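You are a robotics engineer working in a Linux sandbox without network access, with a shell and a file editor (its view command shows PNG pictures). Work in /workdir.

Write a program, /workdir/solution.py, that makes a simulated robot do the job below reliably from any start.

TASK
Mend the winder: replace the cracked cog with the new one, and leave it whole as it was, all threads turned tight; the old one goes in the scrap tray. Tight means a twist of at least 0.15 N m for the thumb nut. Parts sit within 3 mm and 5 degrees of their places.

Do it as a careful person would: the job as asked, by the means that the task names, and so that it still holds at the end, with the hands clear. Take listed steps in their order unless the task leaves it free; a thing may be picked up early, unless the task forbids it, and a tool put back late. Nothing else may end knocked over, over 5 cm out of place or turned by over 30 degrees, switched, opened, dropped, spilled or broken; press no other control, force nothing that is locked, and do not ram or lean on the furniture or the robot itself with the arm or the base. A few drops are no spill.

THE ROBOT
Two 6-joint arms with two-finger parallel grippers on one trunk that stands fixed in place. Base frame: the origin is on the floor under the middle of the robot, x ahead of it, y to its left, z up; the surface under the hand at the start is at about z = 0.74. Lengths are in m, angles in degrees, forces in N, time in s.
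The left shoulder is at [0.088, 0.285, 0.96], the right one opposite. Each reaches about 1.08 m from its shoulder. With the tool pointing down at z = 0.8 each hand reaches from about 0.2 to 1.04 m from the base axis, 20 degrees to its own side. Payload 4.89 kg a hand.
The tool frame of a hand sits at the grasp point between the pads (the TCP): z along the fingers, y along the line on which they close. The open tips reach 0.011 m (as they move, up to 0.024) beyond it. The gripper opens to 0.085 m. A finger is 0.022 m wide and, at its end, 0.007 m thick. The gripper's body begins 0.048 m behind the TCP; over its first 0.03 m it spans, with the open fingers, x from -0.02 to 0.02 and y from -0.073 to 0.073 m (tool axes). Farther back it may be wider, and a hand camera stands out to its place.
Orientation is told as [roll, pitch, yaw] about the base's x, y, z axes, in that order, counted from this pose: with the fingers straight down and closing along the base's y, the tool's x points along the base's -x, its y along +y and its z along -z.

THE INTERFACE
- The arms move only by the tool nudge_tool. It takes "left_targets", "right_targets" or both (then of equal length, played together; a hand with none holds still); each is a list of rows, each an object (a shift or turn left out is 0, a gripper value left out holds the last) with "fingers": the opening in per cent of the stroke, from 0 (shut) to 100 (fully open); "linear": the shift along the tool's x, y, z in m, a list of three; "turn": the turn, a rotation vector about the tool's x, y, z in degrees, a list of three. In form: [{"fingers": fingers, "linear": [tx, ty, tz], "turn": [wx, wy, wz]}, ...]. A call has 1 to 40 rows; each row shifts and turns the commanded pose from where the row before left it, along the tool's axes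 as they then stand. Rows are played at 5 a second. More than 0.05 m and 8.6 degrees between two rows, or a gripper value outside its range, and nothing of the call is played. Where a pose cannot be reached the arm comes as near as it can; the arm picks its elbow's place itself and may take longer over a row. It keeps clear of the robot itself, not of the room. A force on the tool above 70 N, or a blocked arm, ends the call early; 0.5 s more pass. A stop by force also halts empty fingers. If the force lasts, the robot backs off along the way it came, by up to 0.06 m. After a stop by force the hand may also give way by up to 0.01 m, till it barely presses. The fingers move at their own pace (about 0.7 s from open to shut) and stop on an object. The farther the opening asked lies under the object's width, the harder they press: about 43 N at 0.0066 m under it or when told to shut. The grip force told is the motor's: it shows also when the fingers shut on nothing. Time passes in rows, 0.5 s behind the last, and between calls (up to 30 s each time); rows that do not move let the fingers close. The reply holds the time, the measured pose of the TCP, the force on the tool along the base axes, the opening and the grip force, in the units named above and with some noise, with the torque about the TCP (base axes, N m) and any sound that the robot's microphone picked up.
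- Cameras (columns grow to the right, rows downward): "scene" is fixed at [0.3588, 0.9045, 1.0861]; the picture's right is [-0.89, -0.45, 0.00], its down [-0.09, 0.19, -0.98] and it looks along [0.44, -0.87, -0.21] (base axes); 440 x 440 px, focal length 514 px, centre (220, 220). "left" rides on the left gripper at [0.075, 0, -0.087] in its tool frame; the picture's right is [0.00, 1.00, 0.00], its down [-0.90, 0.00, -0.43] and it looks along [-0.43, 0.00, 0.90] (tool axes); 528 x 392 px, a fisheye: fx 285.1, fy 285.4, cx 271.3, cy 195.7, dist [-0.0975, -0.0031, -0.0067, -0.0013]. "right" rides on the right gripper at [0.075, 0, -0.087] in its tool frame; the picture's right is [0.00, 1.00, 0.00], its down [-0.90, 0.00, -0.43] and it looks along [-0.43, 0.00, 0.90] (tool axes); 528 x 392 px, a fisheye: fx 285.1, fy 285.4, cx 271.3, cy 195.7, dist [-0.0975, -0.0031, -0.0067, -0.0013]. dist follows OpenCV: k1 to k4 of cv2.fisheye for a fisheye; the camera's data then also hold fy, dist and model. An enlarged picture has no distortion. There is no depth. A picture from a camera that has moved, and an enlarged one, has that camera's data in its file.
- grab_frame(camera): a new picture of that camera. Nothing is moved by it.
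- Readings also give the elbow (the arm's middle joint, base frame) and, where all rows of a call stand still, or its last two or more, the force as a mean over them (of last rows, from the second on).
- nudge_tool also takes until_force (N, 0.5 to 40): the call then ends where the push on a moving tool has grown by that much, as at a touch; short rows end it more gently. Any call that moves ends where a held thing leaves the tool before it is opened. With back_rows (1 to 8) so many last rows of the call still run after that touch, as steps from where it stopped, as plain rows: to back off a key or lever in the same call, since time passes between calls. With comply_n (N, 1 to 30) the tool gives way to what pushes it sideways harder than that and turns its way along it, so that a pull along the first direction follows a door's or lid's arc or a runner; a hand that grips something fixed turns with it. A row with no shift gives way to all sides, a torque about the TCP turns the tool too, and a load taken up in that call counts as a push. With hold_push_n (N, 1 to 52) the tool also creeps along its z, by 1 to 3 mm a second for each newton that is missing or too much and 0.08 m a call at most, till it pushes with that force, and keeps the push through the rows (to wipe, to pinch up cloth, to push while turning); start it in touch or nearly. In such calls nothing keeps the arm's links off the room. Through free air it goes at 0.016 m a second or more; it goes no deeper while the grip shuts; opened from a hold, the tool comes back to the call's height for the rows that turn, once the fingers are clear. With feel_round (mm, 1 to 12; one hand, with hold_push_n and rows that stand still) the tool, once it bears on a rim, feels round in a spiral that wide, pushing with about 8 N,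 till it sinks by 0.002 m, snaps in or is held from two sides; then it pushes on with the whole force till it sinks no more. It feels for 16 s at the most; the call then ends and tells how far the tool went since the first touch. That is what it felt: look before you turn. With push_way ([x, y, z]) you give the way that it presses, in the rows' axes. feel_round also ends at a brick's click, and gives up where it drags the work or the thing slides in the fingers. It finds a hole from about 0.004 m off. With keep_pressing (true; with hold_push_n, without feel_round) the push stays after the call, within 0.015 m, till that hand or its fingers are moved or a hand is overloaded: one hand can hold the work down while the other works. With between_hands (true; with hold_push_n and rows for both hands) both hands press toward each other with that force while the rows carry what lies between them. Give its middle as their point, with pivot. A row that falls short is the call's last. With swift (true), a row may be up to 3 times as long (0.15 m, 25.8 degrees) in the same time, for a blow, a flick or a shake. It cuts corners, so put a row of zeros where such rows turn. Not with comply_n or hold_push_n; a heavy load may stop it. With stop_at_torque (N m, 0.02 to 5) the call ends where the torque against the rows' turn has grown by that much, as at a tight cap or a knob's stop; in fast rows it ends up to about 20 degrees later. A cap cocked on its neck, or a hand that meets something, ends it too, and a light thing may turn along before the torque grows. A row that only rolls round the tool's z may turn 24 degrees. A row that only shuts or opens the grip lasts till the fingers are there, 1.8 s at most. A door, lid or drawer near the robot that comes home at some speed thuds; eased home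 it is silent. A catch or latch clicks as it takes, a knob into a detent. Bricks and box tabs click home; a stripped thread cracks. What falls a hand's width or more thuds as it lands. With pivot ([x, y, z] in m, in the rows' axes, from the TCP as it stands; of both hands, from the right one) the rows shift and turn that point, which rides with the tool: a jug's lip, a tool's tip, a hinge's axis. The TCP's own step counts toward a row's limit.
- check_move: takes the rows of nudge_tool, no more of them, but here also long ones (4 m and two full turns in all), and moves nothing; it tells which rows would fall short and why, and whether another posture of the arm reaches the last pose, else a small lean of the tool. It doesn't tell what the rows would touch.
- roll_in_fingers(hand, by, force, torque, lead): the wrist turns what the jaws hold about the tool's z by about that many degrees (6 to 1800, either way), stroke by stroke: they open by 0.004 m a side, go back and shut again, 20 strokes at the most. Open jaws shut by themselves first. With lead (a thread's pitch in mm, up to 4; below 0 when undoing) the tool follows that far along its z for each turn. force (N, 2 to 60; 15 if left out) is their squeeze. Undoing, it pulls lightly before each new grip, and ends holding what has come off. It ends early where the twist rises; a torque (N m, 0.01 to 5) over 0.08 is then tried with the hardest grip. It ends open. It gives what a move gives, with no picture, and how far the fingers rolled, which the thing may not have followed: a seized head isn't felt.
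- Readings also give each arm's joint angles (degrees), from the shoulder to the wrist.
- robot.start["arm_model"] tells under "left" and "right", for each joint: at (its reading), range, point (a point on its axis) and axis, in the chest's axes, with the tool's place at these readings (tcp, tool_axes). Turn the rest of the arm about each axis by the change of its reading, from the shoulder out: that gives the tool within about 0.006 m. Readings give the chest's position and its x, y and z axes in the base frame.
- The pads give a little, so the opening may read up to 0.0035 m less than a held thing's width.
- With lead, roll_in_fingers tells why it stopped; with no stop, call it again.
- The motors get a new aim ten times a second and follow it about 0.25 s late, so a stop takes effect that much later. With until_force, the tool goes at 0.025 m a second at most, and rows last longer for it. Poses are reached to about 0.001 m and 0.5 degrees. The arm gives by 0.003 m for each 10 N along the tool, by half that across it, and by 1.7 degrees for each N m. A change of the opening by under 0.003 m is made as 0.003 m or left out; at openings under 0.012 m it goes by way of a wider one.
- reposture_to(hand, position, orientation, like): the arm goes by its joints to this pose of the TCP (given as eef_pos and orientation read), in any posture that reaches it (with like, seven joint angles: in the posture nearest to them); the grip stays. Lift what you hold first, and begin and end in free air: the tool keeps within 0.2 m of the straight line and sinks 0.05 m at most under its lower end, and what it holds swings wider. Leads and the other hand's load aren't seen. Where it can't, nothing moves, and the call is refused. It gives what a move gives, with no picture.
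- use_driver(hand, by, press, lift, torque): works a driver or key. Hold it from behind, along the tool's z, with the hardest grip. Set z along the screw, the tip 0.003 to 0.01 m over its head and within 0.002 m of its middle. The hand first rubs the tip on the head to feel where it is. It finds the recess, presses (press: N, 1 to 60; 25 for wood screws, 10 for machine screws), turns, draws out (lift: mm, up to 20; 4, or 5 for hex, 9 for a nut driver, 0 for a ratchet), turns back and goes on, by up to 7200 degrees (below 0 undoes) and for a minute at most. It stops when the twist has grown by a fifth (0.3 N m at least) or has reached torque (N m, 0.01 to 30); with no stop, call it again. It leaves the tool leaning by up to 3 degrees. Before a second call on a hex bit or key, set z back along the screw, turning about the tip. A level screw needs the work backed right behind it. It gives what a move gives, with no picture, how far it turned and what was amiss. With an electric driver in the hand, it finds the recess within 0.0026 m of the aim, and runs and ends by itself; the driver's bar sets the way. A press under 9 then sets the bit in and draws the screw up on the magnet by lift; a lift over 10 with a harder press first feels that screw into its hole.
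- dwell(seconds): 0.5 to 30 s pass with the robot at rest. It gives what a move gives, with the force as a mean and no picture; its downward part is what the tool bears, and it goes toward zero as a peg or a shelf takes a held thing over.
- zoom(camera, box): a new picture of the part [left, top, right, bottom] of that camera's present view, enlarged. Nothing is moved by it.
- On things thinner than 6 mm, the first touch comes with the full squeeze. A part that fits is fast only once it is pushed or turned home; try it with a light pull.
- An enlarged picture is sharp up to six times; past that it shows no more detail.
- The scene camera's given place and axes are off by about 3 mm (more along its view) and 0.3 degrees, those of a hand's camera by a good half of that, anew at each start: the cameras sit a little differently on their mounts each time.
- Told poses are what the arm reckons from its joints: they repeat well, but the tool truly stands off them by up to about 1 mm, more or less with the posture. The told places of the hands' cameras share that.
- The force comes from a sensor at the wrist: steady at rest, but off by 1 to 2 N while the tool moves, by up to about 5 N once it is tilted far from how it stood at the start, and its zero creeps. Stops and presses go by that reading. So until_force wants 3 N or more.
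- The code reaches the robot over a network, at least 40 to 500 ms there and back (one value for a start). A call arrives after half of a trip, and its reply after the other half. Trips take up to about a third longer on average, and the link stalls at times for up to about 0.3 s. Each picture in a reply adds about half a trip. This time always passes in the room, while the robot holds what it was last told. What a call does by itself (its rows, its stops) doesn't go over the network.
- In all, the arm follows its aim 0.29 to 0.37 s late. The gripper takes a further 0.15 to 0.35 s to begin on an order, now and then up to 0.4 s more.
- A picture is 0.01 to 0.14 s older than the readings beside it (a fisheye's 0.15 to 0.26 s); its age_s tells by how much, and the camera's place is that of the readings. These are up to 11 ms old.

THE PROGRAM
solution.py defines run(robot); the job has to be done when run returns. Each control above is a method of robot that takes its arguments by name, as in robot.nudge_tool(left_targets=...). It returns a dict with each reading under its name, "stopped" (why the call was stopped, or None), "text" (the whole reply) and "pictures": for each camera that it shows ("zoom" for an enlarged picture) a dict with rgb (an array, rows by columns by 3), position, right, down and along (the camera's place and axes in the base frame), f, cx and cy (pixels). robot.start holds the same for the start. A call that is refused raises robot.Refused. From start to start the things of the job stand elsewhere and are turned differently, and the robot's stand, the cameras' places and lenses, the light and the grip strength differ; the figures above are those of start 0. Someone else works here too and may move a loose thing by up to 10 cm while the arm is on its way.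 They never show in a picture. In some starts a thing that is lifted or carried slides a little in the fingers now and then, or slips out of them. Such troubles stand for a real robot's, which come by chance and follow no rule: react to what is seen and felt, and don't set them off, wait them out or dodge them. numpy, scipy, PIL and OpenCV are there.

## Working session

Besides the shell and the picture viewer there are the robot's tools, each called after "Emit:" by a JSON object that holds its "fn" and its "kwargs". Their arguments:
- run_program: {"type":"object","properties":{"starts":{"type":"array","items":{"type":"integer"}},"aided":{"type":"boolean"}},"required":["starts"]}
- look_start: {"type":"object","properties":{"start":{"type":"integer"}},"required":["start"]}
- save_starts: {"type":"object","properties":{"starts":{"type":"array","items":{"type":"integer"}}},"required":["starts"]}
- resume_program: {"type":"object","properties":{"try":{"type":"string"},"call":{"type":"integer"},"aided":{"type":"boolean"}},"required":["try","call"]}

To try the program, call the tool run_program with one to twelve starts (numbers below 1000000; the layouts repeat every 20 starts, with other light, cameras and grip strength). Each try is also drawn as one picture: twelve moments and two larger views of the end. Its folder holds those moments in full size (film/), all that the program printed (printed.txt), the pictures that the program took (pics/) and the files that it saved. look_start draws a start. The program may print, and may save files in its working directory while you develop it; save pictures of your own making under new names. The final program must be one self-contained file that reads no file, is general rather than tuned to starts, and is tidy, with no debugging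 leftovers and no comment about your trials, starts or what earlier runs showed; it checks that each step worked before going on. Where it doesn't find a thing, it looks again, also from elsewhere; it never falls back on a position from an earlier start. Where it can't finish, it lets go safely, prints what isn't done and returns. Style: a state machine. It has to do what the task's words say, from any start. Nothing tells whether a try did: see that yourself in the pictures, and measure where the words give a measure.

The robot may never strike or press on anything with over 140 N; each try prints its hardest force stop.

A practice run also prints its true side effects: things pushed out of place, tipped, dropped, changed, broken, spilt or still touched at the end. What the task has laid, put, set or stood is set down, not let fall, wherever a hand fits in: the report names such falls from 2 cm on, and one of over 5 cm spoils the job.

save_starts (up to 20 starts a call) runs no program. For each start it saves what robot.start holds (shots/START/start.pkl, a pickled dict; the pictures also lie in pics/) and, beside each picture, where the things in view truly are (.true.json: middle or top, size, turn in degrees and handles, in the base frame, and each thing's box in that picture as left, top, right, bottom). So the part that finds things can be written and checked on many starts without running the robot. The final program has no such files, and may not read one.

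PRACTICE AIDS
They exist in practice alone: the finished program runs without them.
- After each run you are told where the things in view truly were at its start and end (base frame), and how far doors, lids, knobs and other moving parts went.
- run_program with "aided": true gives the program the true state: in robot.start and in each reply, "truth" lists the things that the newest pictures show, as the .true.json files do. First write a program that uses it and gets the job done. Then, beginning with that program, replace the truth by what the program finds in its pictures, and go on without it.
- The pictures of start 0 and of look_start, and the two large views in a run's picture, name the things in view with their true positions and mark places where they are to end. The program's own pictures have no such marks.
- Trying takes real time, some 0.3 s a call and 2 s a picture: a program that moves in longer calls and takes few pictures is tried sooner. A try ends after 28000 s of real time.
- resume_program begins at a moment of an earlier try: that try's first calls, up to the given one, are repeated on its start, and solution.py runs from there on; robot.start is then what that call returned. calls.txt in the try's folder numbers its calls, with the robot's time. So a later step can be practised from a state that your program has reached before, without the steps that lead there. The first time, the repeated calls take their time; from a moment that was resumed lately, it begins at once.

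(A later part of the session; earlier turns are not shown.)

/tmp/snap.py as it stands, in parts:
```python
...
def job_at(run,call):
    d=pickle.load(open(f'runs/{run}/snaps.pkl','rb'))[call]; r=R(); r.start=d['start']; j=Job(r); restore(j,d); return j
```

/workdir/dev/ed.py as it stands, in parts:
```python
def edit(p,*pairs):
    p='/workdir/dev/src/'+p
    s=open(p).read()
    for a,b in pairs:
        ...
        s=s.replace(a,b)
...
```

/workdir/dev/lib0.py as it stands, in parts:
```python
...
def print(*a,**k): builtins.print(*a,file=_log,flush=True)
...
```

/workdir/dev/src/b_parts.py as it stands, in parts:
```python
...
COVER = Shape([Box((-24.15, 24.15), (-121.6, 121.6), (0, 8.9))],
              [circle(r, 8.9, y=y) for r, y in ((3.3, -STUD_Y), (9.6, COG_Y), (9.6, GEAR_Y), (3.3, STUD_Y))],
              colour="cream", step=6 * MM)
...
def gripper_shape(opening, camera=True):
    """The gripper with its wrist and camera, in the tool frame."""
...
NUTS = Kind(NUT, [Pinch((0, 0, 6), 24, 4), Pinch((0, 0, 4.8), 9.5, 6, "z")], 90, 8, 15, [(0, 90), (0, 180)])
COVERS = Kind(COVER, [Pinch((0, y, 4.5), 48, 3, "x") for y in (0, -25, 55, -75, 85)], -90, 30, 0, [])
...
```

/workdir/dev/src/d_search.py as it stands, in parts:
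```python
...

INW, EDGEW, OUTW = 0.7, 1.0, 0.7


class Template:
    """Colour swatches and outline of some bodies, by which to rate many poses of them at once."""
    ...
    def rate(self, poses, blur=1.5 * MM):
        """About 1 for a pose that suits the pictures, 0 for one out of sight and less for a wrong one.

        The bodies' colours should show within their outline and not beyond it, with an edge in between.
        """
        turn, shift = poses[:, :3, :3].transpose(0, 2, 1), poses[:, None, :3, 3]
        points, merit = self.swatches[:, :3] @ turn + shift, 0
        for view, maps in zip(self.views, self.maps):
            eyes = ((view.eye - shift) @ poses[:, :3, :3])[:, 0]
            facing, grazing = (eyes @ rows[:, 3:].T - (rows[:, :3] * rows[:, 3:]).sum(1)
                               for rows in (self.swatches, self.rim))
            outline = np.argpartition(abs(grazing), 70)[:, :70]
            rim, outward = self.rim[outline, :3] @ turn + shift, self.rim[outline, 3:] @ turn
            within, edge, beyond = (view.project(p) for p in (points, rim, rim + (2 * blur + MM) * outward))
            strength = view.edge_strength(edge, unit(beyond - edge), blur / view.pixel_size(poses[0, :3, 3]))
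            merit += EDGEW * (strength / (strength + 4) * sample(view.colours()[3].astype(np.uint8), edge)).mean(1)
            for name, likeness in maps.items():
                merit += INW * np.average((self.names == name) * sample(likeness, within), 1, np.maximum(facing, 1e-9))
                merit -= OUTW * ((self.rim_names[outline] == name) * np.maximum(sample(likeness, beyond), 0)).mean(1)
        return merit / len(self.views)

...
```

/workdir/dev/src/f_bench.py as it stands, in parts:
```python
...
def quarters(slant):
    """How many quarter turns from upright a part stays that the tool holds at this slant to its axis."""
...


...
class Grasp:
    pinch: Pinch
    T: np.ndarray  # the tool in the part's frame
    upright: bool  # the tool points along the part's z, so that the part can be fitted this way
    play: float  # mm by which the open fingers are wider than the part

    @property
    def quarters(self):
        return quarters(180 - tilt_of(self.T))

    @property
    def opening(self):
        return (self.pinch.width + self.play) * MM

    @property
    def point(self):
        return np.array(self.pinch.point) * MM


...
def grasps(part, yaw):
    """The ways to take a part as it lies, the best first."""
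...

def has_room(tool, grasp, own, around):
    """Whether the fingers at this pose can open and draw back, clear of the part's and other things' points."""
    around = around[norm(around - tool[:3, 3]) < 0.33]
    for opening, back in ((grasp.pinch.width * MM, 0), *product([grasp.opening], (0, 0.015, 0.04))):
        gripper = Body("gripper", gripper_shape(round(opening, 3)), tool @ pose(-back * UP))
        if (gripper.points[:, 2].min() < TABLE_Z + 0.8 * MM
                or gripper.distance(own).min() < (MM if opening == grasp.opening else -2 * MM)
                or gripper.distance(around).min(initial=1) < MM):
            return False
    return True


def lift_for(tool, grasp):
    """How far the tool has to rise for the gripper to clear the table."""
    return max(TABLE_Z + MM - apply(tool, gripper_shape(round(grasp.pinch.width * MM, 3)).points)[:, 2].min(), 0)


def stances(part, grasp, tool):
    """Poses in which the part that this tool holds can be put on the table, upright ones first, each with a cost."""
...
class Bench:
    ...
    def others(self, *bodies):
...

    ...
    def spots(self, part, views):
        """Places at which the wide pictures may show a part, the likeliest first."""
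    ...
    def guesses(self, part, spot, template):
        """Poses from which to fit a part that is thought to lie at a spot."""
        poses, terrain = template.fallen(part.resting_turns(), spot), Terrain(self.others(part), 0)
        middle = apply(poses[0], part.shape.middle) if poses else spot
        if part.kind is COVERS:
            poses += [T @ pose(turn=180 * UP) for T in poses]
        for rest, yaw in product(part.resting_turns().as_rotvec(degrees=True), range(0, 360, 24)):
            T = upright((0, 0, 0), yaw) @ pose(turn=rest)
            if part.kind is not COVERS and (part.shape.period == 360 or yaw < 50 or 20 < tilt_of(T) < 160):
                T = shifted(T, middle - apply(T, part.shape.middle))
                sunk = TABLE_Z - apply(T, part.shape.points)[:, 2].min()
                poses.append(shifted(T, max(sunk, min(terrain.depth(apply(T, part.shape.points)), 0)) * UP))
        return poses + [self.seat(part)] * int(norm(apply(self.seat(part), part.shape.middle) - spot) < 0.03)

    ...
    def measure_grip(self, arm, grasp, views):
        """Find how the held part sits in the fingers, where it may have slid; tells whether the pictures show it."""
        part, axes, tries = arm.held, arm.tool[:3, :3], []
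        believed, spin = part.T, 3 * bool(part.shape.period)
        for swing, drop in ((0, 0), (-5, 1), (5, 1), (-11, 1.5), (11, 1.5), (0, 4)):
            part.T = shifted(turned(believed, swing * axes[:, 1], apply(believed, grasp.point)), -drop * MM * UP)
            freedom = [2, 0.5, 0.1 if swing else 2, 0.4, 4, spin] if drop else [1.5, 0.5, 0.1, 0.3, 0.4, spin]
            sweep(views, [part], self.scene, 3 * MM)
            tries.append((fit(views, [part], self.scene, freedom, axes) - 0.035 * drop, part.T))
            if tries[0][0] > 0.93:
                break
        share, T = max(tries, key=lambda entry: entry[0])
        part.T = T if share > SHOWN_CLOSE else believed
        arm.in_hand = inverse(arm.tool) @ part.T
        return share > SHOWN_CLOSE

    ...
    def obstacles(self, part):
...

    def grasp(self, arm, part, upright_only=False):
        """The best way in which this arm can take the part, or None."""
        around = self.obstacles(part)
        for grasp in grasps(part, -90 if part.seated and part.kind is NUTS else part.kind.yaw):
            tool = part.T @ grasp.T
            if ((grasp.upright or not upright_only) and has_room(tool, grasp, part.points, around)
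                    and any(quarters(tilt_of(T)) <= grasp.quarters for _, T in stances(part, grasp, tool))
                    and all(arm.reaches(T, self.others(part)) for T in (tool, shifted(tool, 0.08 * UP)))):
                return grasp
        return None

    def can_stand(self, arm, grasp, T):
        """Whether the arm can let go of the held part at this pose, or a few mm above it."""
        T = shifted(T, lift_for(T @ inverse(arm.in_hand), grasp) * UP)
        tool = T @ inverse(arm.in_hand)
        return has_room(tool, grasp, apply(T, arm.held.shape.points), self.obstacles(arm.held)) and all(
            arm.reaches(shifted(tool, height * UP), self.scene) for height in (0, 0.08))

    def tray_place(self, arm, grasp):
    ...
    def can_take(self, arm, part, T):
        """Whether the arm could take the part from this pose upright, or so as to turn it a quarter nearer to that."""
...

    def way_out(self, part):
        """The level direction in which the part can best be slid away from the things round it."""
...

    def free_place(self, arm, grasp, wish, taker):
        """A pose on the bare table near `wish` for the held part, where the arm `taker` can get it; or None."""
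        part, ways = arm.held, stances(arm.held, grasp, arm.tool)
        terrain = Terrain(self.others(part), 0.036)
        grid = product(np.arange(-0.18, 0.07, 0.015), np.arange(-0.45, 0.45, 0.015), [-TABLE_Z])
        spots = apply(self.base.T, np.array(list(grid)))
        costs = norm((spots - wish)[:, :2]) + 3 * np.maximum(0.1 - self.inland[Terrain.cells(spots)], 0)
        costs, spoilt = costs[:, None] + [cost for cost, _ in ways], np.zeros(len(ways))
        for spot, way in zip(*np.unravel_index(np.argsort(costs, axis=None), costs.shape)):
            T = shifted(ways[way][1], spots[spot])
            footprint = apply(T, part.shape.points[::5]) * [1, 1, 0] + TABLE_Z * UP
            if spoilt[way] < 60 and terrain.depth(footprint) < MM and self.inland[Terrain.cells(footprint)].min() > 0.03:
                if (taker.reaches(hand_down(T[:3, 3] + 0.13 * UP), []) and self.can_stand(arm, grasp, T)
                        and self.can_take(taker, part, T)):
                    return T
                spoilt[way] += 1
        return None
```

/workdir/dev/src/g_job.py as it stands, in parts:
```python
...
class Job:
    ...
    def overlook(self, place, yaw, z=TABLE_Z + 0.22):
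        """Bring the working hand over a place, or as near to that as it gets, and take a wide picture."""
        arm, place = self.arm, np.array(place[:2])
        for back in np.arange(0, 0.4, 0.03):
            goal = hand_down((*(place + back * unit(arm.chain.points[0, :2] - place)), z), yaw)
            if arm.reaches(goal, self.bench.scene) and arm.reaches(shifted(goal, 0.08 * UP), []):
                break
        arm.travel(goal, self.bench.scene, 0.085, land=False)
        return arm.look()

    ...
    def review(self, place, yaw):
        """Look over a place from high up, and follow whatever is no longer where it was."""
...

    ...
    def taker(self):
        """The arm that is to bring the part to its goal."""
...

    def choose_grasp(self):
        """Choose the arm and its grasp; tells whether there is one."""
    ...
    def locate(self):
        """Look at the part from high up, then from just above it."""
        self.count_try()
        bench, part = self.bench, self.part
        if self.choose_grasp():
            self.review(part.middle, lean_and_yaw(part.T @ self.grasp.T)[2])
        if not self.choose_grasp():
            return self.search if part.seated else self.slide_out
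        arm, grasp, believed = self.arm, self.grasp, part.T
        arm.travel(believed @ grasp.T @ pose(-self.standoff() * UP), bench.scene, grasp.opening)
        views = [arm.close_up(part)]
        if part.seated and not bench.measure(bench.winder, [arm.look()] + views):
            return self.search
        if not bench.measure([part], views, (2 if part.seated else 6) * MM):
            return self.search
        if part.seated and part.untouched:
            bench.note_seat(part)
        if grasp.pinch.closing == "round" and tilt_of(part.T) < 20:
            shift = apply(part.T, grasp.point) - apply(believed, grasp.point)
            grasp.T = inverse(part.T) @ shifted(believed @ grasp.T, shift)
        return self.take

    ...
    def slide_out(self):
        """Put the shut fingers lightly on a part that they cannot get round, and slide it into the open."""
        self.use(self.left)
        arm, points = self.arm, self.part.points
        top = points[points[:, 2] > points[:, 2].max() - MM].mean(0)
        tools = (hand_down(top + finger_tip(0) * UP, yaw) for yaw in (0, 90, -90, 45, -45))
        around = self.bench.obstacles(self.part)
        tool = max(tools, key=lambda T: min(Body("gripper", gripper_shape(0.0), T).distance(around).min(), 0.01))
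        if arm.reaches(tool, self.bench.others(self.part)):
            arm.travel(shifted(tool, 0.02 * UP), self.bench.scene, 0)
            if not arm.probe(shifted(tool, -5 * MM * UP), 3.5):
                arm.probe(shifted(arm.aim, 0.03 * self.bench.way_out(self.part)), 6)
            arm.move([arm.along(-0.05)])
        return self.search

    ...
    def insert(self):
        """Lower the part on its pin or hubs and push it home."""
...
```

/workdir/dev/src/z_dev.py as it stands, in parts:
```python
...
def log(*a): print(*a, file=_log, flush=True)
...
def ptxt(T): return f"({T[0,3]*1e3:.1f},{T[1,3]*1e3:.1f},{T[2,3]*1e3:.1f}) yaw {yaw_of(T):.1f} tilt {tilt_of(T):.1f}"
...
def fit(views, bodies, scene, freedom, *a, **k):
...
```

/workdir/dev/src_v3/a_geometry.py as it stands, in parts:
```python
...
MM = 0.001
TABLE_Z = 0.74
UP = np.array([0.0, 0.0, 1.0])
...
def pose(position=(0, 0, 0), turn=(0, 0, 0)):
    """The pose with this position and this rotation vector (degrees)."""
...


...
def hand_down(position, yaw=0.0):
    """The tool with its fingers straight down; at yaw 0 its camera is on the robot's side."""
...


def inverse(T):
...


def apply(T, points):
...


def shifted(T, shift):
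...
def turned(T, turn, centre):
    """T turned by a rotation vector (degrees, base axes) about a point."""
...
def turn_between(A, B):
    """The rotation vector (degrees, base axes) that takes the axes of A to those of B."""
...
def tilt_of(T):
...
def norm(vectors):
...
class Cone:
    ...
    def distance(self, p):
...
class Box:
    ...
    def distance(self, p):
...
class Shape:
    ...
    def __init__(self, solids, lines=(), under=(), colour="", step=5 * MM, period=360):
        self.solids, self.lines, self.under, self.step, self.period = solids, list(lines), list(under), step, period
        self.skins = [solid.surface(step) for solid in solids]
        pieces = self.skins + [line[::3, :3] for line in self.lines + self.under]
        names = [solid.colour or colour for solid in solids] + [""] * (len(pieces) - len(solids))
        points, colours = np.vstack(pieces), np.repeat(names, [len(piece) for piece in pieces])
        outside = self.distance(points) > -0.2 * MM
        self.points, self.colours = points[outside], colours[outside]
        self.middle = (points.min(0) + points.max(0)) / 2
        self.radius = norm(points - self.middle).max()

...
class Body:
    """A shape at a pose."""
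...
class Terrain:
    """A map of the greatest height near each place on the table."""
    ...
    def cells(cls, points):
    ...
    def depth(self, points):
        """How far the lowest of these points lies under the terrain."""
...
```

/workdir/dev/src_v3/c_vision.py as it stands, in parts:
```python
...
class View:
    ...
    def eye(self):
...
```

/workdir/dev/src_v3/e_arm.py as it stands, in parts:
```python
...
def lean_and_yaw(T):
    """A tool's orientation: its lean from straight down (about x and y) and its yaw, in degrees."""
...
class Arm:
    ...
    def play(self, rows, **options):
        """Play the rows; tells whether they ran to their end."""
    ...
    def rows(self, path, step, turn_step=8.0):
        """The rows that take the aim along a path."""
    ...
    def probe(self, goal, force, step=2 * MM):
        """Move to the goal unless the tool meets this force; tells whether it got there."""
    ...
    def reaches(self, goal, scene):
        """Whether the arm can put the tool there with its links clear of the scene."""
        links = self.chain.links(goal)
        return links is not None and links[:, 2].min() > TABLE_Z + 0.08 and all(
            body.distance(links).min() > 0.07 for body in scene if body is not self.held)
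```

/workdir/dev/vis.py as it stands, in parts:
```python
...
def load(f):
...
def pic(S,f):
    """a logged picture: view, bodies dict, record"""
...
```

```bash
cd /workdir; cp -r dev/src dev/src_v4; cat > /tmp/e1.py <<'EOF'
import sys; sys.path.insert(0,'dev')
from ed import edit
edit('a_geometry.py',
("""        self.middle = (points.min(0) + points.max(0)) / 2
""","""        self.low, self.high = points.min(0), points.max(0)
        self.middle = (self.low + self.high) / 2
"""))
edit('f_bench.py',
('''def has_room(tool, grasp, own, around):
    """Whether the fingers at this pose can open and draw back, clear of the part's and other things' points."""
    around = around[norm(around - tool[:3, 3]) < 0.33]
    for opening, back in ((grasp.pinch.width * MM, 0), *product([grasp.opening], (0, 0.015, 0.04))):
        gripper = Body("gripper", gripper_shape(round(opening, 3)), tool @ pose(-back * UP))
        if (gripper.points[:, 2].min() < TABLE_Z + 0.8 * MM
                or gripper.distance(own).min() < (MM if opening == grasp.opening else -2 * MM)
                or gripper.distance(around).min(initial=1) < MM):
            return False
    return True


def lift_for(tool, grasp):
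    """How far the tool has to rise for the gripper to clear the table."""
    return max(TABLE_Z + MM - apply(tool, gripper_shape(round(grasp.pinch.width * MM, 3)).points)[:, 2].min(), 0)
''','''def clearance(tool, opening, points):
    """The least distance, up to 5 mm, from the gripper at this pose to the points."""
    shape, points = gripper_shape(round(opening, 3)), apply(inverse(tool), points)
    near = ((shape.low - 5 * MM < points) & (points < shape.high + 5 * MM)).all(1)
    return shape.distance(points[near]).min(initial=5 * MM)


def has_room(tool, grasp, points, squeezed=False):
    """Whether the fingers at this pose can shut, open and draw back clear of the points, or squeezing them."""
    return (all(clearance(tool @ pose(-back * UP), grasp.opening, points) > MM for back in (0, 0.015, 0.04))
            and clearance(tool, grasp.width, points) > (-2 * MM if squeezed else MM))


def lift_for(tool, grasp):
    """How far the tool has to rise for the gripper to clear the table."""
    lowest = min((gripper_shape(round(opening, 3)).points @ tool[2, :3]).min() for opening in (grasp.width, grasp.opening))
    return max(TABLE_Z + 0.8 * MM - tool[2, 3] - lowest, 0)
'''),
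('''    @property
    def opening(self):
        return (self.pinch.width + self.play) * MM
''','''    @property
    def width(self):
        return self.pinch.width * MM

    @property
    def opening(self):
        return self.width + self.play * MM
'''),
('''        if part.kind is COVERS:
            poses += [T @ pose(turn=180 * UP) for T in poses]
''','''        if part.kind is COVERS:
            flips = [turned(np.eye(4), turn, COVER.middle) for turn in np.vstack([np.zeros(3), 180 * np.eye(3)])]
            poses = [T @ flip for T in poses for flip in flips if tilt_of(T @ flip) < 90]
'''),
('''        around = self.obstacles(part)
        for grasp in grasps(part, -90 if part.seated and part.kind is NUTS else part.kind.yaw):
            tool = part.T @ grasp.T
            if ((grasp.upright or not upright_only) and has_room(tool, grasp, part.points, around)
                    and any(quarters(tilt_of(T)) <= grasp.quarters for _, T in stances(part, grasp, tool))
                    and all(arm.reaches(T, self.others(part)) for T in (tool, shifted(tool, 0.08 * UP)))):
                return grasp
        return None
''','''        around, out_of_reach = self.obstacles(part), set()
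        for grasp in grasps(part, -90 if part.seated and part.kind is NUTS else part.kind.yaw):
            tool, way = part.T @ grasp.T, (grasp.pinch, *grasp.T[:3, :3].round(2).flat)
            if (way not in out_of_reach and (grasp.upright or not upright_only) and not lift_for(tool, grasp)
                    and has_room(grasp.T, grasp, part.shape.points, True) and has_room(tool, grasp, around)
                    and any(quarters(tilt_of(T)) <= grasp.quarters for _, T in stances(part, grasp, tool))):
                if arm.lands(tool, self.others(part)):
                    return grasp
                out_of_reach.add(way)
        return None
'''),
('''        T = shifted(T, lift_for(T @ inverse(arm.in_hand), grasp) * UP)
        tool = T @ inverse(arm.in_hand)
        return has_room(tool, grasp, apply(T, arm.held.shape.points), self.obstacles(arm.held)) and all(
            arm.reaches(shifted(tool, height * UP), self.scene) for height in (0, 0.08))
''','''        tool = T @ inverse(arm.in_hand)
        tool = shifted(tool, lift_for(tool, grasp) * UP)
        return has_room(tool, grasp, self.obstacles(arm.held)) and arm.lands(tool, self.scene)
'''),
('''        """A pose on the bare table near `wish` for the held part, where the arm `taker` can get it; or None."""
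        part, ways = arm.held, stances(arm.held, grasp, arm.tool)
''','''        """A pose on the bare table near `wish` for the held part, best where the arm `taker` can get it; or None."""
        part, ways, makeshift = arm.held, stances(arm.held, grasp, arm.tool), None
'''),
('''            T = shifted(ways[way][1], spots[spot])
            footprint = apply(T, part.shape.points[::5]) * [1, 1, 0] + TABLE_Z * UP
            if spoilt[way] < 60 and terrain.depth(footprint) < MM and self.inland[Terrain.cells(footprint)].min() > 0.03:
                if (taker.reaches(hand_down(T[:3, 3] + 0.13 * UP), []) and self.can_stand(arm, grasp, T)
                        and self.can_take(taker, part, T)):
                    return T
                spoilt[way] += 1
        return None
''','''            if spoilt[way] > 60:
                continue
            T = shifted(ways[way][1], spots[spot])
            footprint = apply(T, part.shape.points[::5]) * [1, 1, 0] + TABLE_Z * UP
            if terrain.depth(footprint) < MM and self.inland[Terrain.cells(footprint)].min() > 0.03:
                spoilt[way] += 1
                if taker.reaches(hand_down(T[:3, 3] + 0.13 * UP), []) and self.can_stand(arm, grasp, T):
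                    if self.can_take(taker, part, T):
                        return T
                    spoilt[way] += 6
                    makeshift = T if makeshift is None else makeshift
        return makeshift
'''),
)
edit('e_arm.py',
('''            body.distance(links).min() > 0.07 for body in scene if body is not self.held)
''','''            body.distance(links).min() > 0.07 for body in scene if body is not self.held)

    def lands(self, goal, scene):
        """Whether the arm can also come down there from above."""
        return self.reaches(goal, scene) and self.reaches(shifted(goal, 0.08 * UP), scene)
'''))
edit('g_job.py',
('''            if arm.reaches(goal, self.bench.scene) and arm.reaches(shifted(goal, 0.08 * UP), []):
''','''            if arm.lands(goal, self.bench.scene):
'''),
('''        if self.choose_grasp():
            self.review(part.middle, lean_and_yaw(part.T @ self.grasp.T)[2])
        if not self.choose_grasp():
            return self.search if part.seated else self.slide_out
''','''        if not self.choose_grasp():
            return self.search if part.seated else self.slide_out
        self.review(part.middle, lean_and_yaw(part.T @ self.grasp.T)[2])
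        if not self.choose_grasp():
            return self.locate
'''),
('''        tool = max(tools, key=lambda T: min(Body("gripper", gripper_shape(0.0), T).distance(around).min(), 0.01))
''','''        tool = max(tools, key=lambda T: clearance(T, 0, around))
'''),
('''                arm.probe(shifted(arm.aim, 0.03 * self.bench.way_out(self.part)), 6)
''','''                arm.play([{}] * 4 + arm.rows([shifted(arm.aim, 0.035 * self.bench.way_out(self.part))], 2 * MM),
                         hold_push_n=5)
                arm.aim = arm.tool
'''),
)
edit('d_search.py',
("INW, EDGEW, OUTW = 0.7, 1.0, 0.7\n\n\n",""),
("merit += EDGEW * (strength","merit += (strength"),
("merit += INW * np","merit += 0.7 * np"),
("merit -= OUTW * (","merit -= 0.7 * ("))
EOF
python3 /tmp/e1.py; grep -n "clearance" dev/src/*.py | cut -c1-150
export OMP_NUM_THREADS=1 OPENBLAS_NUM_THREADS=1
cat > /tmp/k7.py <<'EOF'
import sys; sys.path.insert(0,'/tmp')
from snap import *
j=job_at('022_start22',295); b,p=j.bench,j.part
for arm in (j.left,j.right):
    t=time.time(); g=b.grasp(arm,p); print(g,time.time()-t)
j=job_at('022_start29',642); b,p=j.bench,j.part
for arm in (j.left,j.right):
    t=time.time(); g=b.grasp(arm,p); print(g,time.time()-t)
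j=job_at('022_start20',471); b,arm,g,p=j.bench,j.arm,j.grasp,j.part
t=time.time(); T=b.free_place(arm,g,p.position,j.left); print(ptxt(T),time.time()-t)
EOF
python3 /tmp/k7.py
```

```text
dev/src/e_arm.py:173:        clearance = 0.011 if self.held else 0.03
dev/src/e_arm.py:174:        terrain = Terrain([body for body in scene if body is not self.held], clearance + 2 * MM)
dev/src/e_arm.py:178:        path = [self.aim] + tool_path(self.aim, goal, clearance + 4 * MM, 8)
dev/src/e_arm.py:180:        floor = line + [terrain.depth(apply(T, points)) + clearance for T in path]
dev/src/f_bench.py:71:def clearance(tool, opening, points):
dev/src/f_bench.py:80:    return (all(clearance(tool @ pose(-back * UP), grasp.opening, points) > MM for back in (0, 0.015, 0.04))
dev/src/f_bench.py:81:            and clearance(tool, grasp.width, points) > (-2 * MM if squeezed else MM))
dev/src/g_job.py:214:        tool = max(tools, key=lambda T: clearance(T, 0, around))
None 16.628411054611206
None 14.799840688705444
None 2.046570062637329
None 2.1015005111694336
(580.1,275.8,740.0) yaw 13.1 tilt 0.0 0.169752836227417
```

```bash
cd /workdir; cat /tmp/h3.py; ls -t /tmp/*.py | head -20; grep -h "grip p" runs/022_start26/log.txt | cut -c1-200 | head -40
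```

```text
import sys,time; sys.path.insert(0,'dev')
from vis import *
exec(source('abcdefg')); S=globals()
np.set_printoptions(precision=2,suppress=True,linewidth=200)
def ptxt(T): return f"({T[0,3]*1e3:.1f},{T[1,3]*1e3:.1f},{T[2,3]*1e3:.1f}) yaw {yaw_of(T):.1f} tilt {tilt_of(T):.1f}"
def case(run,k,name):
    V=[pic(S,f'runs/{run}/p{i:03d}') for i in range(k,k+6)]
    b,allb=V[0][1],V[0][2]; return b,allb[name],[v[0] for v in V[::2]],[v[0] for v in V[1::2]],V[0][3]
if __name__=='__main__':
  ims=[]
  for run,k,name,spot in (('020_start2',29,'core',(484.09,46.86,722.6)),('020_start16',63,'core',(565.55,72.16,759.33)),('020_start11',151,'crank',(631.43,136.06,740.6))):
    b,p,W,C,d=case(run,k,name); spot=np.array(spot)*1e-3
    G=b.guesses(p,spot,W); t=b.template([p],W); scene=b.others(p); best=(0,None)
    for T in G[:6]:
        p.T=T; s0=ptxt(T); m0=p.middle*1e3
        sweep(C,[p],scene,5*MM); r1=fit(C,[p],scene,[3,3,3,8,8,8],reaches=(4,3,2,1.4)); s1=ptxt(p.T)
        p.T=T; r2=fit(C,[p],scene,[8,8,8,15,15,15],reaches=(8,7,6,5,4,4,3,3,2,1.4,1,.7))
        print(name,f'{t.rate(T[None])[0]:.2f}',m0,s0,'->',f'{r1:.2f}',s1,'|',f'{r2:.2f}',ptxt(p.T),f'{t.rate(p.T[None])[0]:.2f}')
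        if r2>best[0]: best=(r2,p.T)
    p.T=best[1]; ims.append(np.hstack([cv2.resize(draw(S,v,[p],scene,None),(480,480)) for v in C]))
  cv2.imwrite('/tmp/m.png',np.vstack(ims))
/tmp/k7.py
/tmp/e1.py
/tmp/k6.py
/tmp/snap.py
/tmp/o_drop.py
/tmp/k5.py
/tmp/k4.py
/tmp/k3.py
/tmp/k2.py
/tmp/k1.py
/tmp/h7.py
/tmp/e.py
/tmp/h6.py
/tmp/h5.py
/tmp/h4.py
/tmp/h3.py
/tmp/h1.py
/tmp/h2.py
/tmp/g7.py
/tmp/g8.py
    grip p043 True [0.58, 0.5, 0.52, 0.47, 0.5, 0.66] off (0.5,0.1,-0.0) yaw 1.1 tilt 0.2 0.5s
    grip p060 True [0.61, 0.57, 0.49, 0.33, 0.29, 0.54] off (0.1,-0.6,-0.7) yaw 0.0 tilt 0.3 0.4s
    grip p076 True [0.59, 0.45, 0.4, 0.24, 0.31, 0.46] off (0.2,1.9,-0.3) yaw -0.0 tilt 0.4 0.4s
    grip p082 True [0.5, 0.36, 0.46, 0.42, 0.39, 0.59] off (0.1,-2.2,-0.2) yaw -0.0 tilt 0.4 0.5s
    grip p084 True [0.51, 0.44, 0.47, 0.42, 0.26, 0.61] off (0.6,-3.6,-0.3) yaw 0.0 tilt 0.4 0.6s
    grip p085 True [0.46, 0.47, 0.37, 0.46, 0.28, 0.65] off (0.5,-1.5,-6.5) yaw 0.0 tilt 0.3 0.4s
    grip p090 True [0.54, 0.62, 0.51, 0.31, 0.28, 0.53] off (0.6,0.2,-0.4) yaw 0.0 tilt 4.4 0.5s
    grip p107 True [0.7, 0.67, 0.5, 0.34, 0.45, 0.75] off (-0.2,-0.5,0.4) yaw -0.3 tilt 0.4 0.5s
    grip p125 True [0.41, 0.51, 0.49, 0.34, 0.53, 0.49] off (-0.9,0.4,0.6) yaw 1.0 tilt 7.3 0.5s
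    grip p131 True [0.68, 0.53, 0.49, 0.34, 0.42, 0.75] off (-0.6,0.2,0.6) yaw -0.4 tilt 0.2 0.5s
    grip p148 True [0.61, 0.55, 0.79, 0.47, 0.69, 0.64] off (-2.1,-0.6,-1.0) yaw -1.0 tilt 2.8 0.5s
    grip p163 True [0.42, 0.42, 0.56, 0.29, 0.49, 0.55] off (0.3,5.0,-4.2) yaw 1.0 tilt 4.0 0.6s
    grip p168 True [0.71, 0.51, 0.4, 0.37, 0.44, 0.74] off (-0.5,-0.3,-0.1) yaw -0.2 tilt 0.4 0.6s
```

```bash
cd /workdir; cat dev/vis.py; cat > /tmp/e2.py <<'EOF'
import sys; sys.path.insert(0,'dev')
from ed import edit
edit('f_bench.py',
('''        for swing, drop in ((0, 0), (-5, 1), (5, 1), (-11, 1.5), (11, 1.5), (0, 4)):
            part.T = shifted(turned(believed, swing * axes[:, 1], apply(believed, grasp.point)), -drop * MM * UP)
''','''        pinched = apply(believed, grasp.point)
        for swing, drop in ((0, 0), (-5, 1), (5, 1), (-11, 1.5), (11, 1.5), (0, 3), (0, 7)):
            part.T = shifted(turned(believed, swing * axes[:, 1], pinched), -drop * MM * UP)
'''),
('''            tries.append((fit(views, [part], self.scene, freedom, axes) - 0.035 * drop, part.T))
            if tries[0][0] > 0.93:
                break
        share, T = max(tries, key=lambda entry: entry[0])
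''','''            share = fit(views, [part], self.scene, freedom, axes)
            aside, _, sunk = abs((apply(part.T, grasp.point) - pinched) @ axes) / MM
            swung = abs(turn_between(believed, part.T) @ axes[:, 1])
            tries.append((share - 0.03 * aside - 0.01 * sunk - 0.004 * swung, share, part.T))
            if tries[0][1] > 0.93:
                break
        _, share, T = max(tries, key=lambda entry: entry[0])
'''))
edit('e_arm.py',
('''        clearance = 0.011 if self.held else 0.03
        terrain = Terrain([body for body in scene if body is not self.held], clearance + 2 * MM)
''','''        gap = 0.011 if self.held else 0.03
        terrain = Terrain([body for body in scene if body is not self.held], gap + 2 * MM)
'''),("clearance + 4 * MM, 8)","gap + 4 * MM, 8)"),("points)) + clearance for","points)) + gap for"))
EOF
python3 /tmp/e2.py
```

```text
import json,glob,sys,os,pickle
import numpy as np,cv2
def source(names='abc'):
    return ''.join(open(f).read() for f in sorted(glob.glob('/workdir/dev/src/[%s]_*.py'%names)))
def load(f):
    f=f[:-4] if f.endswith('.png') else f
    p=json.load(open(f+'.json')); p['rgb']=cv2.imread(f+'.png')[:,:,::-1]; return p
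def draw(S,view,bodies,scene,name,sc=1):
    im=cv2.resize(view.rgb[:,:,::-1],None,fx=sc,fy=sc,interpolation=cv2.INTER_CUBIC).copy()
    P,n=S['visible_edges'](view,bodies,scene,most=5000)
    for (u,v),k in zip((view.project(P)+.5)*sc-.5,n):
        cv2.circle(im,(int(u*16),int(v*16)),14,(255,0,255),-1,cv2.LINE_AA,4)
    if name: cv2.imwrite(name,im)
    return im
def tool_of(p):
    from scipy.spatial.transform import Rotation
    T=np.eye(4); T[:3,:3]=Rotation.from_euler('xyz',p['ori'],degrees=True).as_matrix()@np.diag([-1,1,-1]); T[:3,3]=p['pos']; return T
def mkview(S,f,M=np.eye(4)):
    p=load(f); v=S['View'](p,M,S['Body']('g',S['gripper_shape'](round(p['w'],3),False),tool_of(p))); v.truth=p.get('truth'); return v
def true_bodies(S,s):
    tr=json.load(open(f'/workdir/out/sv{s}/truth.json')); up=S['upright']; Body=S['Body']
    W=up([*tr['gear cover']['centre'][:2],0.74])
    def B(n,sh,y,z): return Body(n,sh,W@S['pose']([0,y*1e-3,z*1e-3]))
    bs=[B('base',S['BASE'],0,0),B('gear',S['GEAR'],30,24),B('old',S['cog_shape']('yellow'),-48.4,24),B('cover',S['COVER'],0,36),B('n1',S['NUT'],106.5,45),B('n2',S['NUT'],-106.5,45),B('core',S['CORE'],-48.4,54),B('crank',S['CRANK'],30,55)]
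    bs.append(Body('new',S['cog_shape']('white'),up([*tr['cog']['centre'][:2],0.74],tr['cog']['yaw']+90)))
    bs.append(Body('tray',S['TRAY'],up([*tr['scrap tray']['centre'][:2],0.74],tr['scrap tray']['yaw'])))
    return {b.name:b for b in bs},tr
def pic(S,f):
    """a logged picture: view, bodies dict, record"""
    d=pickle.load(open(f+'.pkl','rb')); V=S['View']; v=V.__new__(V); v.__dict__.update(d['view']); v.rgb=np.ascontiguousarray(cv2.imread(f+'.png')[:,:,::-1])
    v._slopes={}; v._hsv=None; v.tag=os.path.basename(f); v.gripper=S['Body']('g',S['gripper_shape'](round(d['w'],3),False),d['tool'])
    b=S['Bench'](); allb={x.name:x for x in [b.base,b.gear,b.tray,b.leaflet,*b.parts.values()]}
    for n,(T,seated) in d['scene'].items():
        n={'base':'winder'}.get(n,n); allb[n].T=T; b.scene.append(allb[n])
        if seated is not None: allb[n].seated=seated
    return v,b,allb,d
```

```bash
cd /workdir; cat > /tmp/k8.py <<'EOF'
import sys,re,glob; sys.path.insert(0,'/tmp')
from h3 import *
TN = {"crank": "crank", "core": "yarn core", "left nut": "thumb nut", "right nut": "thumb nut", "cover": "gear cover", "old cog": "cracked cog", "new cog": "cog"}
class A: pass
rows=[]
for f in sorted(glob.glob('runs/02[12]*/log.txt'))[int(sys.argv[1])::2]:
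    run=f.split('/')[1]; snaps=pickle.load(open(f'runs/{run}/snaps.pkl','rb')); call=0
    for l in open(f):
        m=re.match(r'\[#(\d+)',l)
        if m: call=int(m[1])
        m=re.match(r'\s+grip (p\d+) (\w+).* off \((.*)\) yaw (\S+) tilt (\S+)',l)
        if not m: continue
        v,b,allb,d=pic(S,f'runs/{run}/{m[1]}'); p=allb[d['held']]; sn=snaps[call]
        g=Grasp(p.kind.pinches[sn['grasp'][0]],*sn['grasp'][1:])
        arm=A(); arm.held=p; arm.tool=d['tool']; T0=p.T
        old=arm.tool@inverse(g.T)@pose(np.array(m[3].split(','),float)*1e-3)
        r=b.measure_grip(arm,g,[v])
        c=[t for t in d['truth'] if t['name']==TN[p.name]]
        if not c: continue
        t=min(c,key=lambda t: norm(np.array(t["centre"]) - p.middle))
        ez=p.points[:,2].min()-t['foot_top_z'][0]; et=tilt_of(p.T)-t['tilt']
        ez0=apply(T0,p.shape.points)[:,2].min()-t['foot_top_z'][0]; et0=tilt_of(T0)-t['tilt']
        print('X' if abs(ez)>.002 or abs(et)>2.5 else ' ',run,m[1],p.name,d['state'],r,f'ez {ez*1e3:.1f} (believed {ez0*1e3:.1f}) et {et:.1f} (bel {et0:.1f}) true tilt {t["tilt"]}  new off',ptxt(g.T@arm.in_hand),'old',m[3],m[5],flush=True)
EOF
export OMP_NUM_THREADS=1 OPENBLAS_NUM_THREADS=1
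python3 /tmp/k8.py 0 > /tmp/k8a.txt & python3 /tmp/k8.py 1 > /tmp/k8b.txt; wait; cat /tmp/k8a.txt /tmp/k8b.txt | wc -l;  cat /tmp/k8a.txt /tmp/k8b.txt | grep '^X' | cut -c1-200
```

```text
295
X 021_start12 p113 left nut put_down True ez 5.6 (believed 5.3) et 1.0 (bel 1.0) true tilt 89  new off (-0.1,0.2,0.9) yaw 0.0 tilt 0.0 old -0.1,0.2,0.9 0.0
X 021_start15 p072 new cog fit_part False ez 24.0 (believed 24.0) et -21.8 (bel -21.8) true tilt 22  new off (-0.7,-0.2,-1.1) yaw 0.3 tilt 0.1 old -0.7,-0.2,-1.1 0.1
X 021_start7 p053 old cog scrap True ez -3.1 (believed 0.2) et 1.0 (bel 0.0) true tilt 0  new off (1.2,1.0,-2.9) yaw 0.5 tilt 1.0 old -0.5,1.1,0.1 0.0
X 022_start20 p103 crank put_down True ez 7.5 (believed 7.5) et -1.2 (bel -1.1) true tilt 91  new off (0.2,-0.0,0.8) yaw 0.0 tilt 0.5 old 0.2,-0.0,0.8 0.5
X 022_start20 p118 crank put_down True ez 6.0 (believed 7.5) et 0.7 (bel -1.8) true tilt 2  new off (3.0,0.4,-1.3) yaw 1.1 tilt 2.8 old 3.0,0.4,-1.3 2.8
X 022_start24 p054 left nut put_down True ez 3.9 (believed 4.8) et -3.5 (bel -0.1) true tilt 90  new off (0.7,0.1,1.1) yaw 0.0 tilt 3.4 old 0.3,0.0,-0.4 4.6
X 022_start24 p145 left nut put_down True ez 4.8 (believed 4.8) et -0.2 (bel -0.1) true tilt 90  new off (0.5,-0.1,0.3) yaw -0.0 tilt 0.1 old 0.5,-0.1,0.3 0.1
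X 022_start26 p125 crank put_down True ez 1.5 (believed 3.8) et -9.9 (bel -13.6) true tilt 14  new off (2.7,1.8,-1.5) yaw 0.1 tilt 4.3 old -0.9,0.4,0.6 7.3
X 022_start26 p131 crank fit_part True ez -2.6 (believed -0.5) et 0.4 (bel 0.2) true tilt 0  new off (-0.6,-1.3,-1.3) yaw -0.8 tilt 0.5 old -0.6,0.2,0.6 0.2
X 022_start26 p163 crank put_down True ez 5.2 (believed 10.1) et -2.8 (bel -6.6) true tilt 7  new off (0.3,5.0,-4.2) yaw 1.0 tilt 4.0 old 0.3,5.0,-4.2 4.0
X 022_start28 p049 core put_down True ez 2.2 (believed 2.7) et -0.4 (bel -0.7) true tilt 1  new off (-0.2,0.9,-0.1) yaw -0.1 tilt 0.5 old -0.2,0.9,-0.1 0.5
X 022_start28 p110 crank put_down True ez -2.2 (believed -0.1) et 0.4 (bel 0.1) true tilt 0  new off (-0.0,-0.6,-1.8) yaw 0.4 tilt 0.5 old -0.1,0.9,-0.1 0.1
X 022_start28 p158 crank put_down True ez 2.1 (believed 1.9) et -0.8 (bel -0.8) true tilt 1  new off (-0.5,-0.3,0.1) yaw -0.1 tilt 0.1 old -0.5,-0.3,0.1 0.1
X 022_start28 p173 crank put_down True ez -2.3 (believed 1.2) et -1.3 (bel -1.8) true tilt 2  new off (-0.3,0.1,-3.2) yaw 1.0 tilt 0.7 old -0.7,0.3,-1.2 4.2
X 022_start30 p033 crank put_down True ez -2.7 (believed -0.0) et 0.1 (bel -0.8) true tilt 1  new off (-0.8,-0.3,-2.4) yaw -1.0 tilt 1.0 old -1.8,0.9,-2.1 4.4
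X 022_start30 p105 crank put_down True ez 5.8 (believed 5.8) et -1.0 (bel -0.9) true tilt 91  new off (0.3,0.0,-0.4) yaw 0.0 tilt 0.9 old 0.3,0.0,-0.4 0.9
X 022_start30 p125 crank fit_part True ez -2.0 (believed -0.0) et 0.4 (bel 0.2) true tilt 0  new off (0.1,-0.6,-2.0) yaw 0.3 tilt 0.6 old 0.1,0.9,-0.3 0.2
X 021_start14 p087 crank fit_part True ez -2.1 (believed -0.2) et 0.9 (bel 0.7) true tilt 0  new off (0.2,-1.3,-1.5) yaw -0.4 tilt 0.3 old 0.0,0.2,0.0 0.2
X 021_start19 p021 crank put_down False ez 1.9 (believed 1.9) et -2.5 (bel -2.5) true tilt 3  new off (0.0,0.3,0.0) yaw -0.0 tilt 0.0 old 0.0,0.3,0.0 0.0
X 022_start21 p121 cover put_down True ez 0.4 (believed 1.8) et -5.5 (bel -5.8) true tilt 6  new off (-0.2,-0.5,-0.8) yaw -0.3 tilt 0.3 old -0.2,-0.3,-0.7 0.3
X 022_start21 p200 crank put_down True ez 5.6 (believed 5.5) et 0.5 (bel 0.9) true tilt 89  new off (-0.6,-0.5,-0.3) yaw -0.1 tilt 0.4 old -0.6,-0.5,-0.3 0.4
X 022_start23 p080 left nut put_down True ez 4.5 (believed 5.4) et 3.6 (bel 0.1) true tilt 90  new off (-0.2,0.1,1.1) yaw 0.0 tilt 3.5 old -0.2,0.1,1.1 3.5
X 022_start23 p131 old cog scrap True ez 10.6 (believed 10.1) et -1.7 (bel -1.0) true tilt 109  new off (-0.5,0.3,-0.7) yaw -0.1 tilt 0.7 old -0.3,0.2,-0.8 0.4
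X 022_start25 p089 crank put_down True ez 4.8 (believed 7.1) et -0.7 (bel -1.0) true tilt 91  new off (2.1,-0.0,0.2) yaw -0.2 tilt 0.5 old 2.4,-0.0,0.2 0.6
X 022_start25 p131 crank put_down True ez 4.5 (believed 6.0) et -0.4 (bel -0.2) true tilt 90  new off (2.0,0.0,0.2) yaw -0.1 tilt 0.6 old 2.7,-0.0,0.5 0.6
X 022_start25 p172 crank put_down True ez 6.8 (believed 7.0) et -0.5 (bel 0.1) true tilt 90  new off (-0.4,0.0,-0.1) yaw -0.0 tilt 0.6 old -0.4,0.0,-0.1 0.6
X 022_start25 p177 crank put_down False ez 8.7 (believed 8.7) et -27.7 (bel -27.7) true tilt 28  new off (-0.2,0.0,-0.5) yaw 0.0 tilt 0.0 old -0.2,0.0,-0.5 0.0
X 022_start27 p042 left nut put_down True ez 4.1 (believed 6.5) et -1.6 (bel -0.2) true tilt 90  new off (-2.2,-1.2,0.5) yaw 0.0 tilt 1.4 old -2.3,-1.2,-2.0 6.6
X 022_start27 p137 right nut put_down True ez 3.2 (believed 3.9) et 0.9 (bel -0.0) true tilt 90  new off (-0.1,-1.0,1.3) yaw -0.2 tilt 1.0 old -0.4,-0.4,1.1 0.3
X 022_start27 p175 left nut put_down True ez 3.8 (believed 3.9) et -1.0 (bel -1.0) true tilt 91  new off (0.2,-0.2,-0.1) yaw 0.0 tilt 0.0 old 0.2,-0.2,-0.1 0.0
X 022_start27 p179 left nut put_down True ez -2.8 (believed 0.2) et 5.7 (bel -0.8) true tilt 1  new off (-3.7,-0.2,-2.4) yaw 0.2 tilt 6.6 old 2.9,1.7,-0.3 0.0
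X 022_start29 p090 cover put_down True ez 0.1 (believed 1.1) et -2.9 (bel -2.9) true tilt 3  new off (0.5,0.2,-1.2) yaw -0.4 tilt 0.2 old 0.5,0.6,-0.4 0.1
X 022_start29 p109 old cog scrap True ez -3.3 (believed 0.3) et 0.6 (bel 0.4) true tilt 0  new off (-2.3,-0.2,-3.7) yaw 0.0 tilt 0.2 old -2.3,-0.3,-3.8 0.3
X 022_start29 p176 crank put_down True ez 3.0 (believed 6.0) et -0.1 (bel 0.2) true tilt 90  new off (2.6,-2.7,0.2) yaw -0.7 tilt 0.3 old 2.6,-2.7,0.2 0.3
X 022_start29 p185 crank fit_part True ez -2.7 (believed -0.5) et 0.4 (bel 0.1) true tilt 0  new off (0.1,-0.9,-2.0) yaw -0.0 tilt 0.3 old 0.1,0.4,0.1 0.3
X 022_start31 p072 right nut put_down True ez 7.4 (believed 7.8) et 0.2 (bel 1.1) true tilt 89  new off (0.9,-0.8,1.1) yaw 0.1 tilt 0.9 old 2.1,-0.4,1.5 0.7
X 022_start31 p165 right nut put_down True ez 2.0 (believed 2.2) et -0.8 (bel -0.8) true tilt 1  new off (0.6,-0.5,0.2) yaw -0.0 tilt 0.1 old 0.6,-0.5,0.2 0.1
X 022_start31 p213 crank fit_part True ez -2.0 (believed 0.1) et 0.8 (bel 0.1) true tilt 0  new off (0.4,-0.8,-1.4) yaw 0.6 tilt 0.7 old 0.3,0.7,0.3 0.3
```

```bash
cd /workdir; cat > /tmp/k9.py <<'EOF'
import sys,re,glob; sys.path.insert(0,'/tmp')
from h3 import *
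import h3
TN = {"crank": "crank", "core": "yarn core", "left nut": "thumb nut", "right nut": "thumb nut", "cover": "gear cover", "old cog": "cracked cog", "new cog": "cog"}
class A: pass
rows=[]; REC=[]
_fit=h3.S['fit']
def ff(v,b,*a,**k):
    r=_fit(v,b,*a,**k); REC.append((r,b[0].T)); return r
h3.S['fit']=ff
for f in sorted(glob.glob('runs/02[012]*/log.txt'))[int(sys.argv[1])::2]:
    run=f.split('/')[1]; snaps=pickle.load(open(f'runs/{run}/snaps.pkl','rb')); call=0
    for l in open(f):
        m=re.match(r'\[#(\d+)',l)
        if m: call=int(m[1])
        m=re.match(r'\s+grip (p\d+) (\w+).* off \((.*)\) yaw (\S+) tilt (\S+)',l)
        if not m: continue
        v,b,allb,d=pic(S,f'runs/{run}/{m[1]}'); p=allb[d['held']]; sn=snaps[call]
        if sn['grasp'][0]>=len(p.kind.pinches): continue
        g=Grasp(p.kind.pinches[sn['grasp'][0]],*sn['grasp'][1:])
        arm=A(); arm.held=p; arm.tool=d['tool']; T0=p.T; axes=arm.tool[:3,:3]
        if tilt_of(T0)>20: continue
        REC.clear(); r=b.measure_grip(arm,g,[v])
        c=[t for t in d['truth'] if t['name']==TN[p.name]]
        if not c: continue
        t=min(c,key=lambda t: norm(np.array(t["centre"]) - p.middle))
        H=[]
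        for share,T in REC+[(0,T0)]:
            aside,_,sunk=(apply(T,g.point)-apply(T0,g.point))@axes/MM; sw=turn_between(T0,T)@axes[:,1]
            P=apply(T,p.shape.points)
            H.append((share,aside,sunk,sw,((P[:,2].min()+P[:,2].max())/2-np.mean(t['foot_top_z']))*1e3,tilt_of(T)-t['tilt']))
        rows.append((run,m[1],p.name,d['state'],np.array(H)))
pickle.dump(rows,open(f'/tmp/k9_{sys.argv[1]}.pkl','wb'))
EOF
export OMP_NUM_THREADS=1 OPENBLAS_NUM_THREADS=1
python3 /tmp/k9.py 0 & python3 /tmp/k9.py 1; wait
cat > /tmp/k10.py <<'EOF'
import pickle,numpy as np,itertools
np.set_printoptions(precision=2,suppress=True,linewidth=200)
R=pickle.load(open('/tmp/k9_0.pkl','rb'))+pickle.load(open('/tmp/k9_1.pkl','rb')); print(len(R))
def pick(H,c,a,s,w):
    h=H[:-1]; sc=h[:,0]-c*(np.arange(len(h))>0)-a*abs(h[:,1])-s*abs(h[:,2])-w*abs(h[:,3]); i=sc.argmax()
    return H[i] if h[i,0]>.45 else H[-1]
res=[]
for par in itertools.product((0,.03,.05,.07,.1),(0,.015,.03),(0,.01,.02,.03),(0,.004,.01)):
    E=np.array([pick(H,*par) for *_,H in R]); bad=(abs(E[:,4])>1.6)|(abs(E[:,5])>2.5)
    res.append((np.minimum(abs(E[:,4]),5).mean()+.3*np.minimum(abs(E[:,5]),8).mean(),bad.sum(),par))
for r in sorted(res)[:10]: print(r)
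par=sorted(res)[0][2]
for *n,H in R:
    e=pick(H,*par)
    if abs(e[4])>1.6 or abs(e[5])>2.5: print(n,e,'bel',H[-1,4:],H[:-1,0])
EOF
python3 /tmp/k10.py
```

```text
325
(np.float64(0.638226361502387), np.int64(19), (0.1, 0.03, 0, 0.004))
(np.float64(0.638226361502387), np.int64(19), (0.1, 0.03, 0, 0.01))
(np.float64(0.64621130601546), np.int64(21), (0.1, 0.015, 0, 0.01))
(np.float64(0.6470904195511217), np.int64(19), (0.1, 0.03, 0, 0))
(np.float64(0.6501109156240154), np.int64(20), (0.1, 0.015, 0, 0))
(np.float64(0.6501109156240154), np.int64(20), (0.1, 0.015, 0, 0.004))
(np.float64(0.653885940770522), np.int64(21), (0.07, 0.03, 0.01, 0.01))
(np.float64(0.6560475371315995), np.int64(20), (0.07, 0.03, 0.01, 0.004))
(np.float64(0.6637068841568865), np.int64(21), (0.07, 0.03, 0.01, 0))
(np.float64(0.6710071606021069), np.int64(21), (0.07, 0.015, 0, 0.004))
['020_start2', 'p067', 'core', 'put_down'] [ 0.66 -1.33 -1.03 -0.28 -1.95  0.39] bel [-1.66  0.1 ] [0.66 0.44 0.58 0.23 0.24 0.71 0.65]
['021_start12', 'p026', 'core', 'put_down'] [ 0.56 -0.1   0.   -0.06  2.25  0.45] bel [2.28 0.22] [0.56 0.57 0.45 0.34 0.26 0.59 0.49]
['021_start15', 'p072', 'new cog', 'fit_part'] [  0.     0.     0.     0.    16.57 -21.83] bel [ 16.57 -21.83] [0.2  0.16 0.17 0.33 0.25 0.15 0.21]
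['022_start20', 'p048', 'core', 'put_down'] [ 0.61  0.87  1.13  0.56  3.12 -0.27] bel [ 3.12 -0.88] [0.61 0.49 0.45 0.33 0.34 0.68 0.58]
['022_start20', 'p118', 'crank', 'put_down'] [ 0.58  1.01  0.68  0.12  6.5  -1.87] bel [ 6.38 -1.82] [0.58 0.59 0.68 0.4  0.57 0.71 0.65]
['022_start26', 'p125', 'crank', 'put_down'] [  0.     0.     0.     0.     0.87 -13.64] bel [  0.87 -13.64] [0.41 0.51 0.49 0.34 0.53 0.51 0.52]
['022_start26', 'p163', 'crank', 'put_down'] [ 0.56  2.35  1.38  3.97  3.68 -2.77] bel [ 6.61 -6.64] [0.42 0.42 0.56 0.29 0.49 0.54 0.41]
['022_start28', 'p049', 'core', 'put_down'] [ 0.78 -0.41  0.   -0.5   1.9  -0.38] bel [ 2.28 -0.75] [0.78 0.48 0.47 0.3  0.29 0.78 0.55]
['022_start28', 'p065', 'core', 'put_down'] [ 0.68  0.62  0.54  0.49  1.99 -0.37] bel [ 1.82 -0.64] [0.68 0.49 0.5  0.36 0.25 0.68 0.48]
['022_start30', 'p120', 'crank', 'put_down'] [ 0.52  0.13  0.52 -0.09 -0.34 -2.8 ] bel [-0.18 -2.94] [0.52 0.64 0.56 0.45 0.57 0.61 0.65]
['021_start19', 'p021', 'crank', 'put_down'] [ 0.    0.    0.    0.    0.52 -2.5 ] bel [ 0.52 -2.5 ] [0.3  0.39 0.32 0.37 0.39 0.37 0.35]
['022_start21', 'p121', 'cover', 'put_down'] [ 0.79  0.32  0.26 -0.12 -0.55 -5.56] bel [-0.29 -5.78] [0.79 0.47 0.83 0.39 0.21 0.85 0.45]
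['022_start25', 'p056', 'core', 'put_down'] [0.67 0.41 0.42 0.38 2.26 0.72] bel [2.21 0.31] [0.67 0.41 0.45 0.32 0.2  0.7  0.48]
['022_start25', 'p177', 'crank', 'put_down'] [  0.     0.     0.     0.     3.59 -27.7 ] bel [  3.59 -27.7 ] [0.12 0.33 0.2  0.38 0.19 0.2  0.19]
['022_start27', 'p141', 'right nut', 'put_down'] [0.94 0.15 0.18 0.02 1.74 0.17] bel [1.72 0.15] [0.94]
['022_start29', 'p037', 'core', 'put_down'] [ 0.59 -0.17 -0.27 -0.13 -1.77 -0.85] bel [-1.79 -0.88] [0.59 0.35 0.61 0.23 0.29 0.45 0.4 ]
['022_start29', 'p090', 'cover', 'put_down'] [ 0.81  0.08  0.26 -0.07  0.04 -2.82] bel [ 0.29 -2.9 ] [0.81 0.51 0.71 0.3  0.2  0.87 0.46]
['022_start29', 'p109', 'old cog', 'scrap'] [ 0.72 -2.22  3.57  0.23 -3.17  0.59] bel [0.43 0.36] [0.48 0.52 0.53 0.45 0.41 0.72 0.7 ]
['022_start31', 'p165', 'right nut', 'put_down'] [ 0.89  0.08  0.32  0.06  1.82 -0.81] bel [ 1.93 -0.83] [0.89 0.88 0.87 0.85 0.75 0.86 0.86]
```

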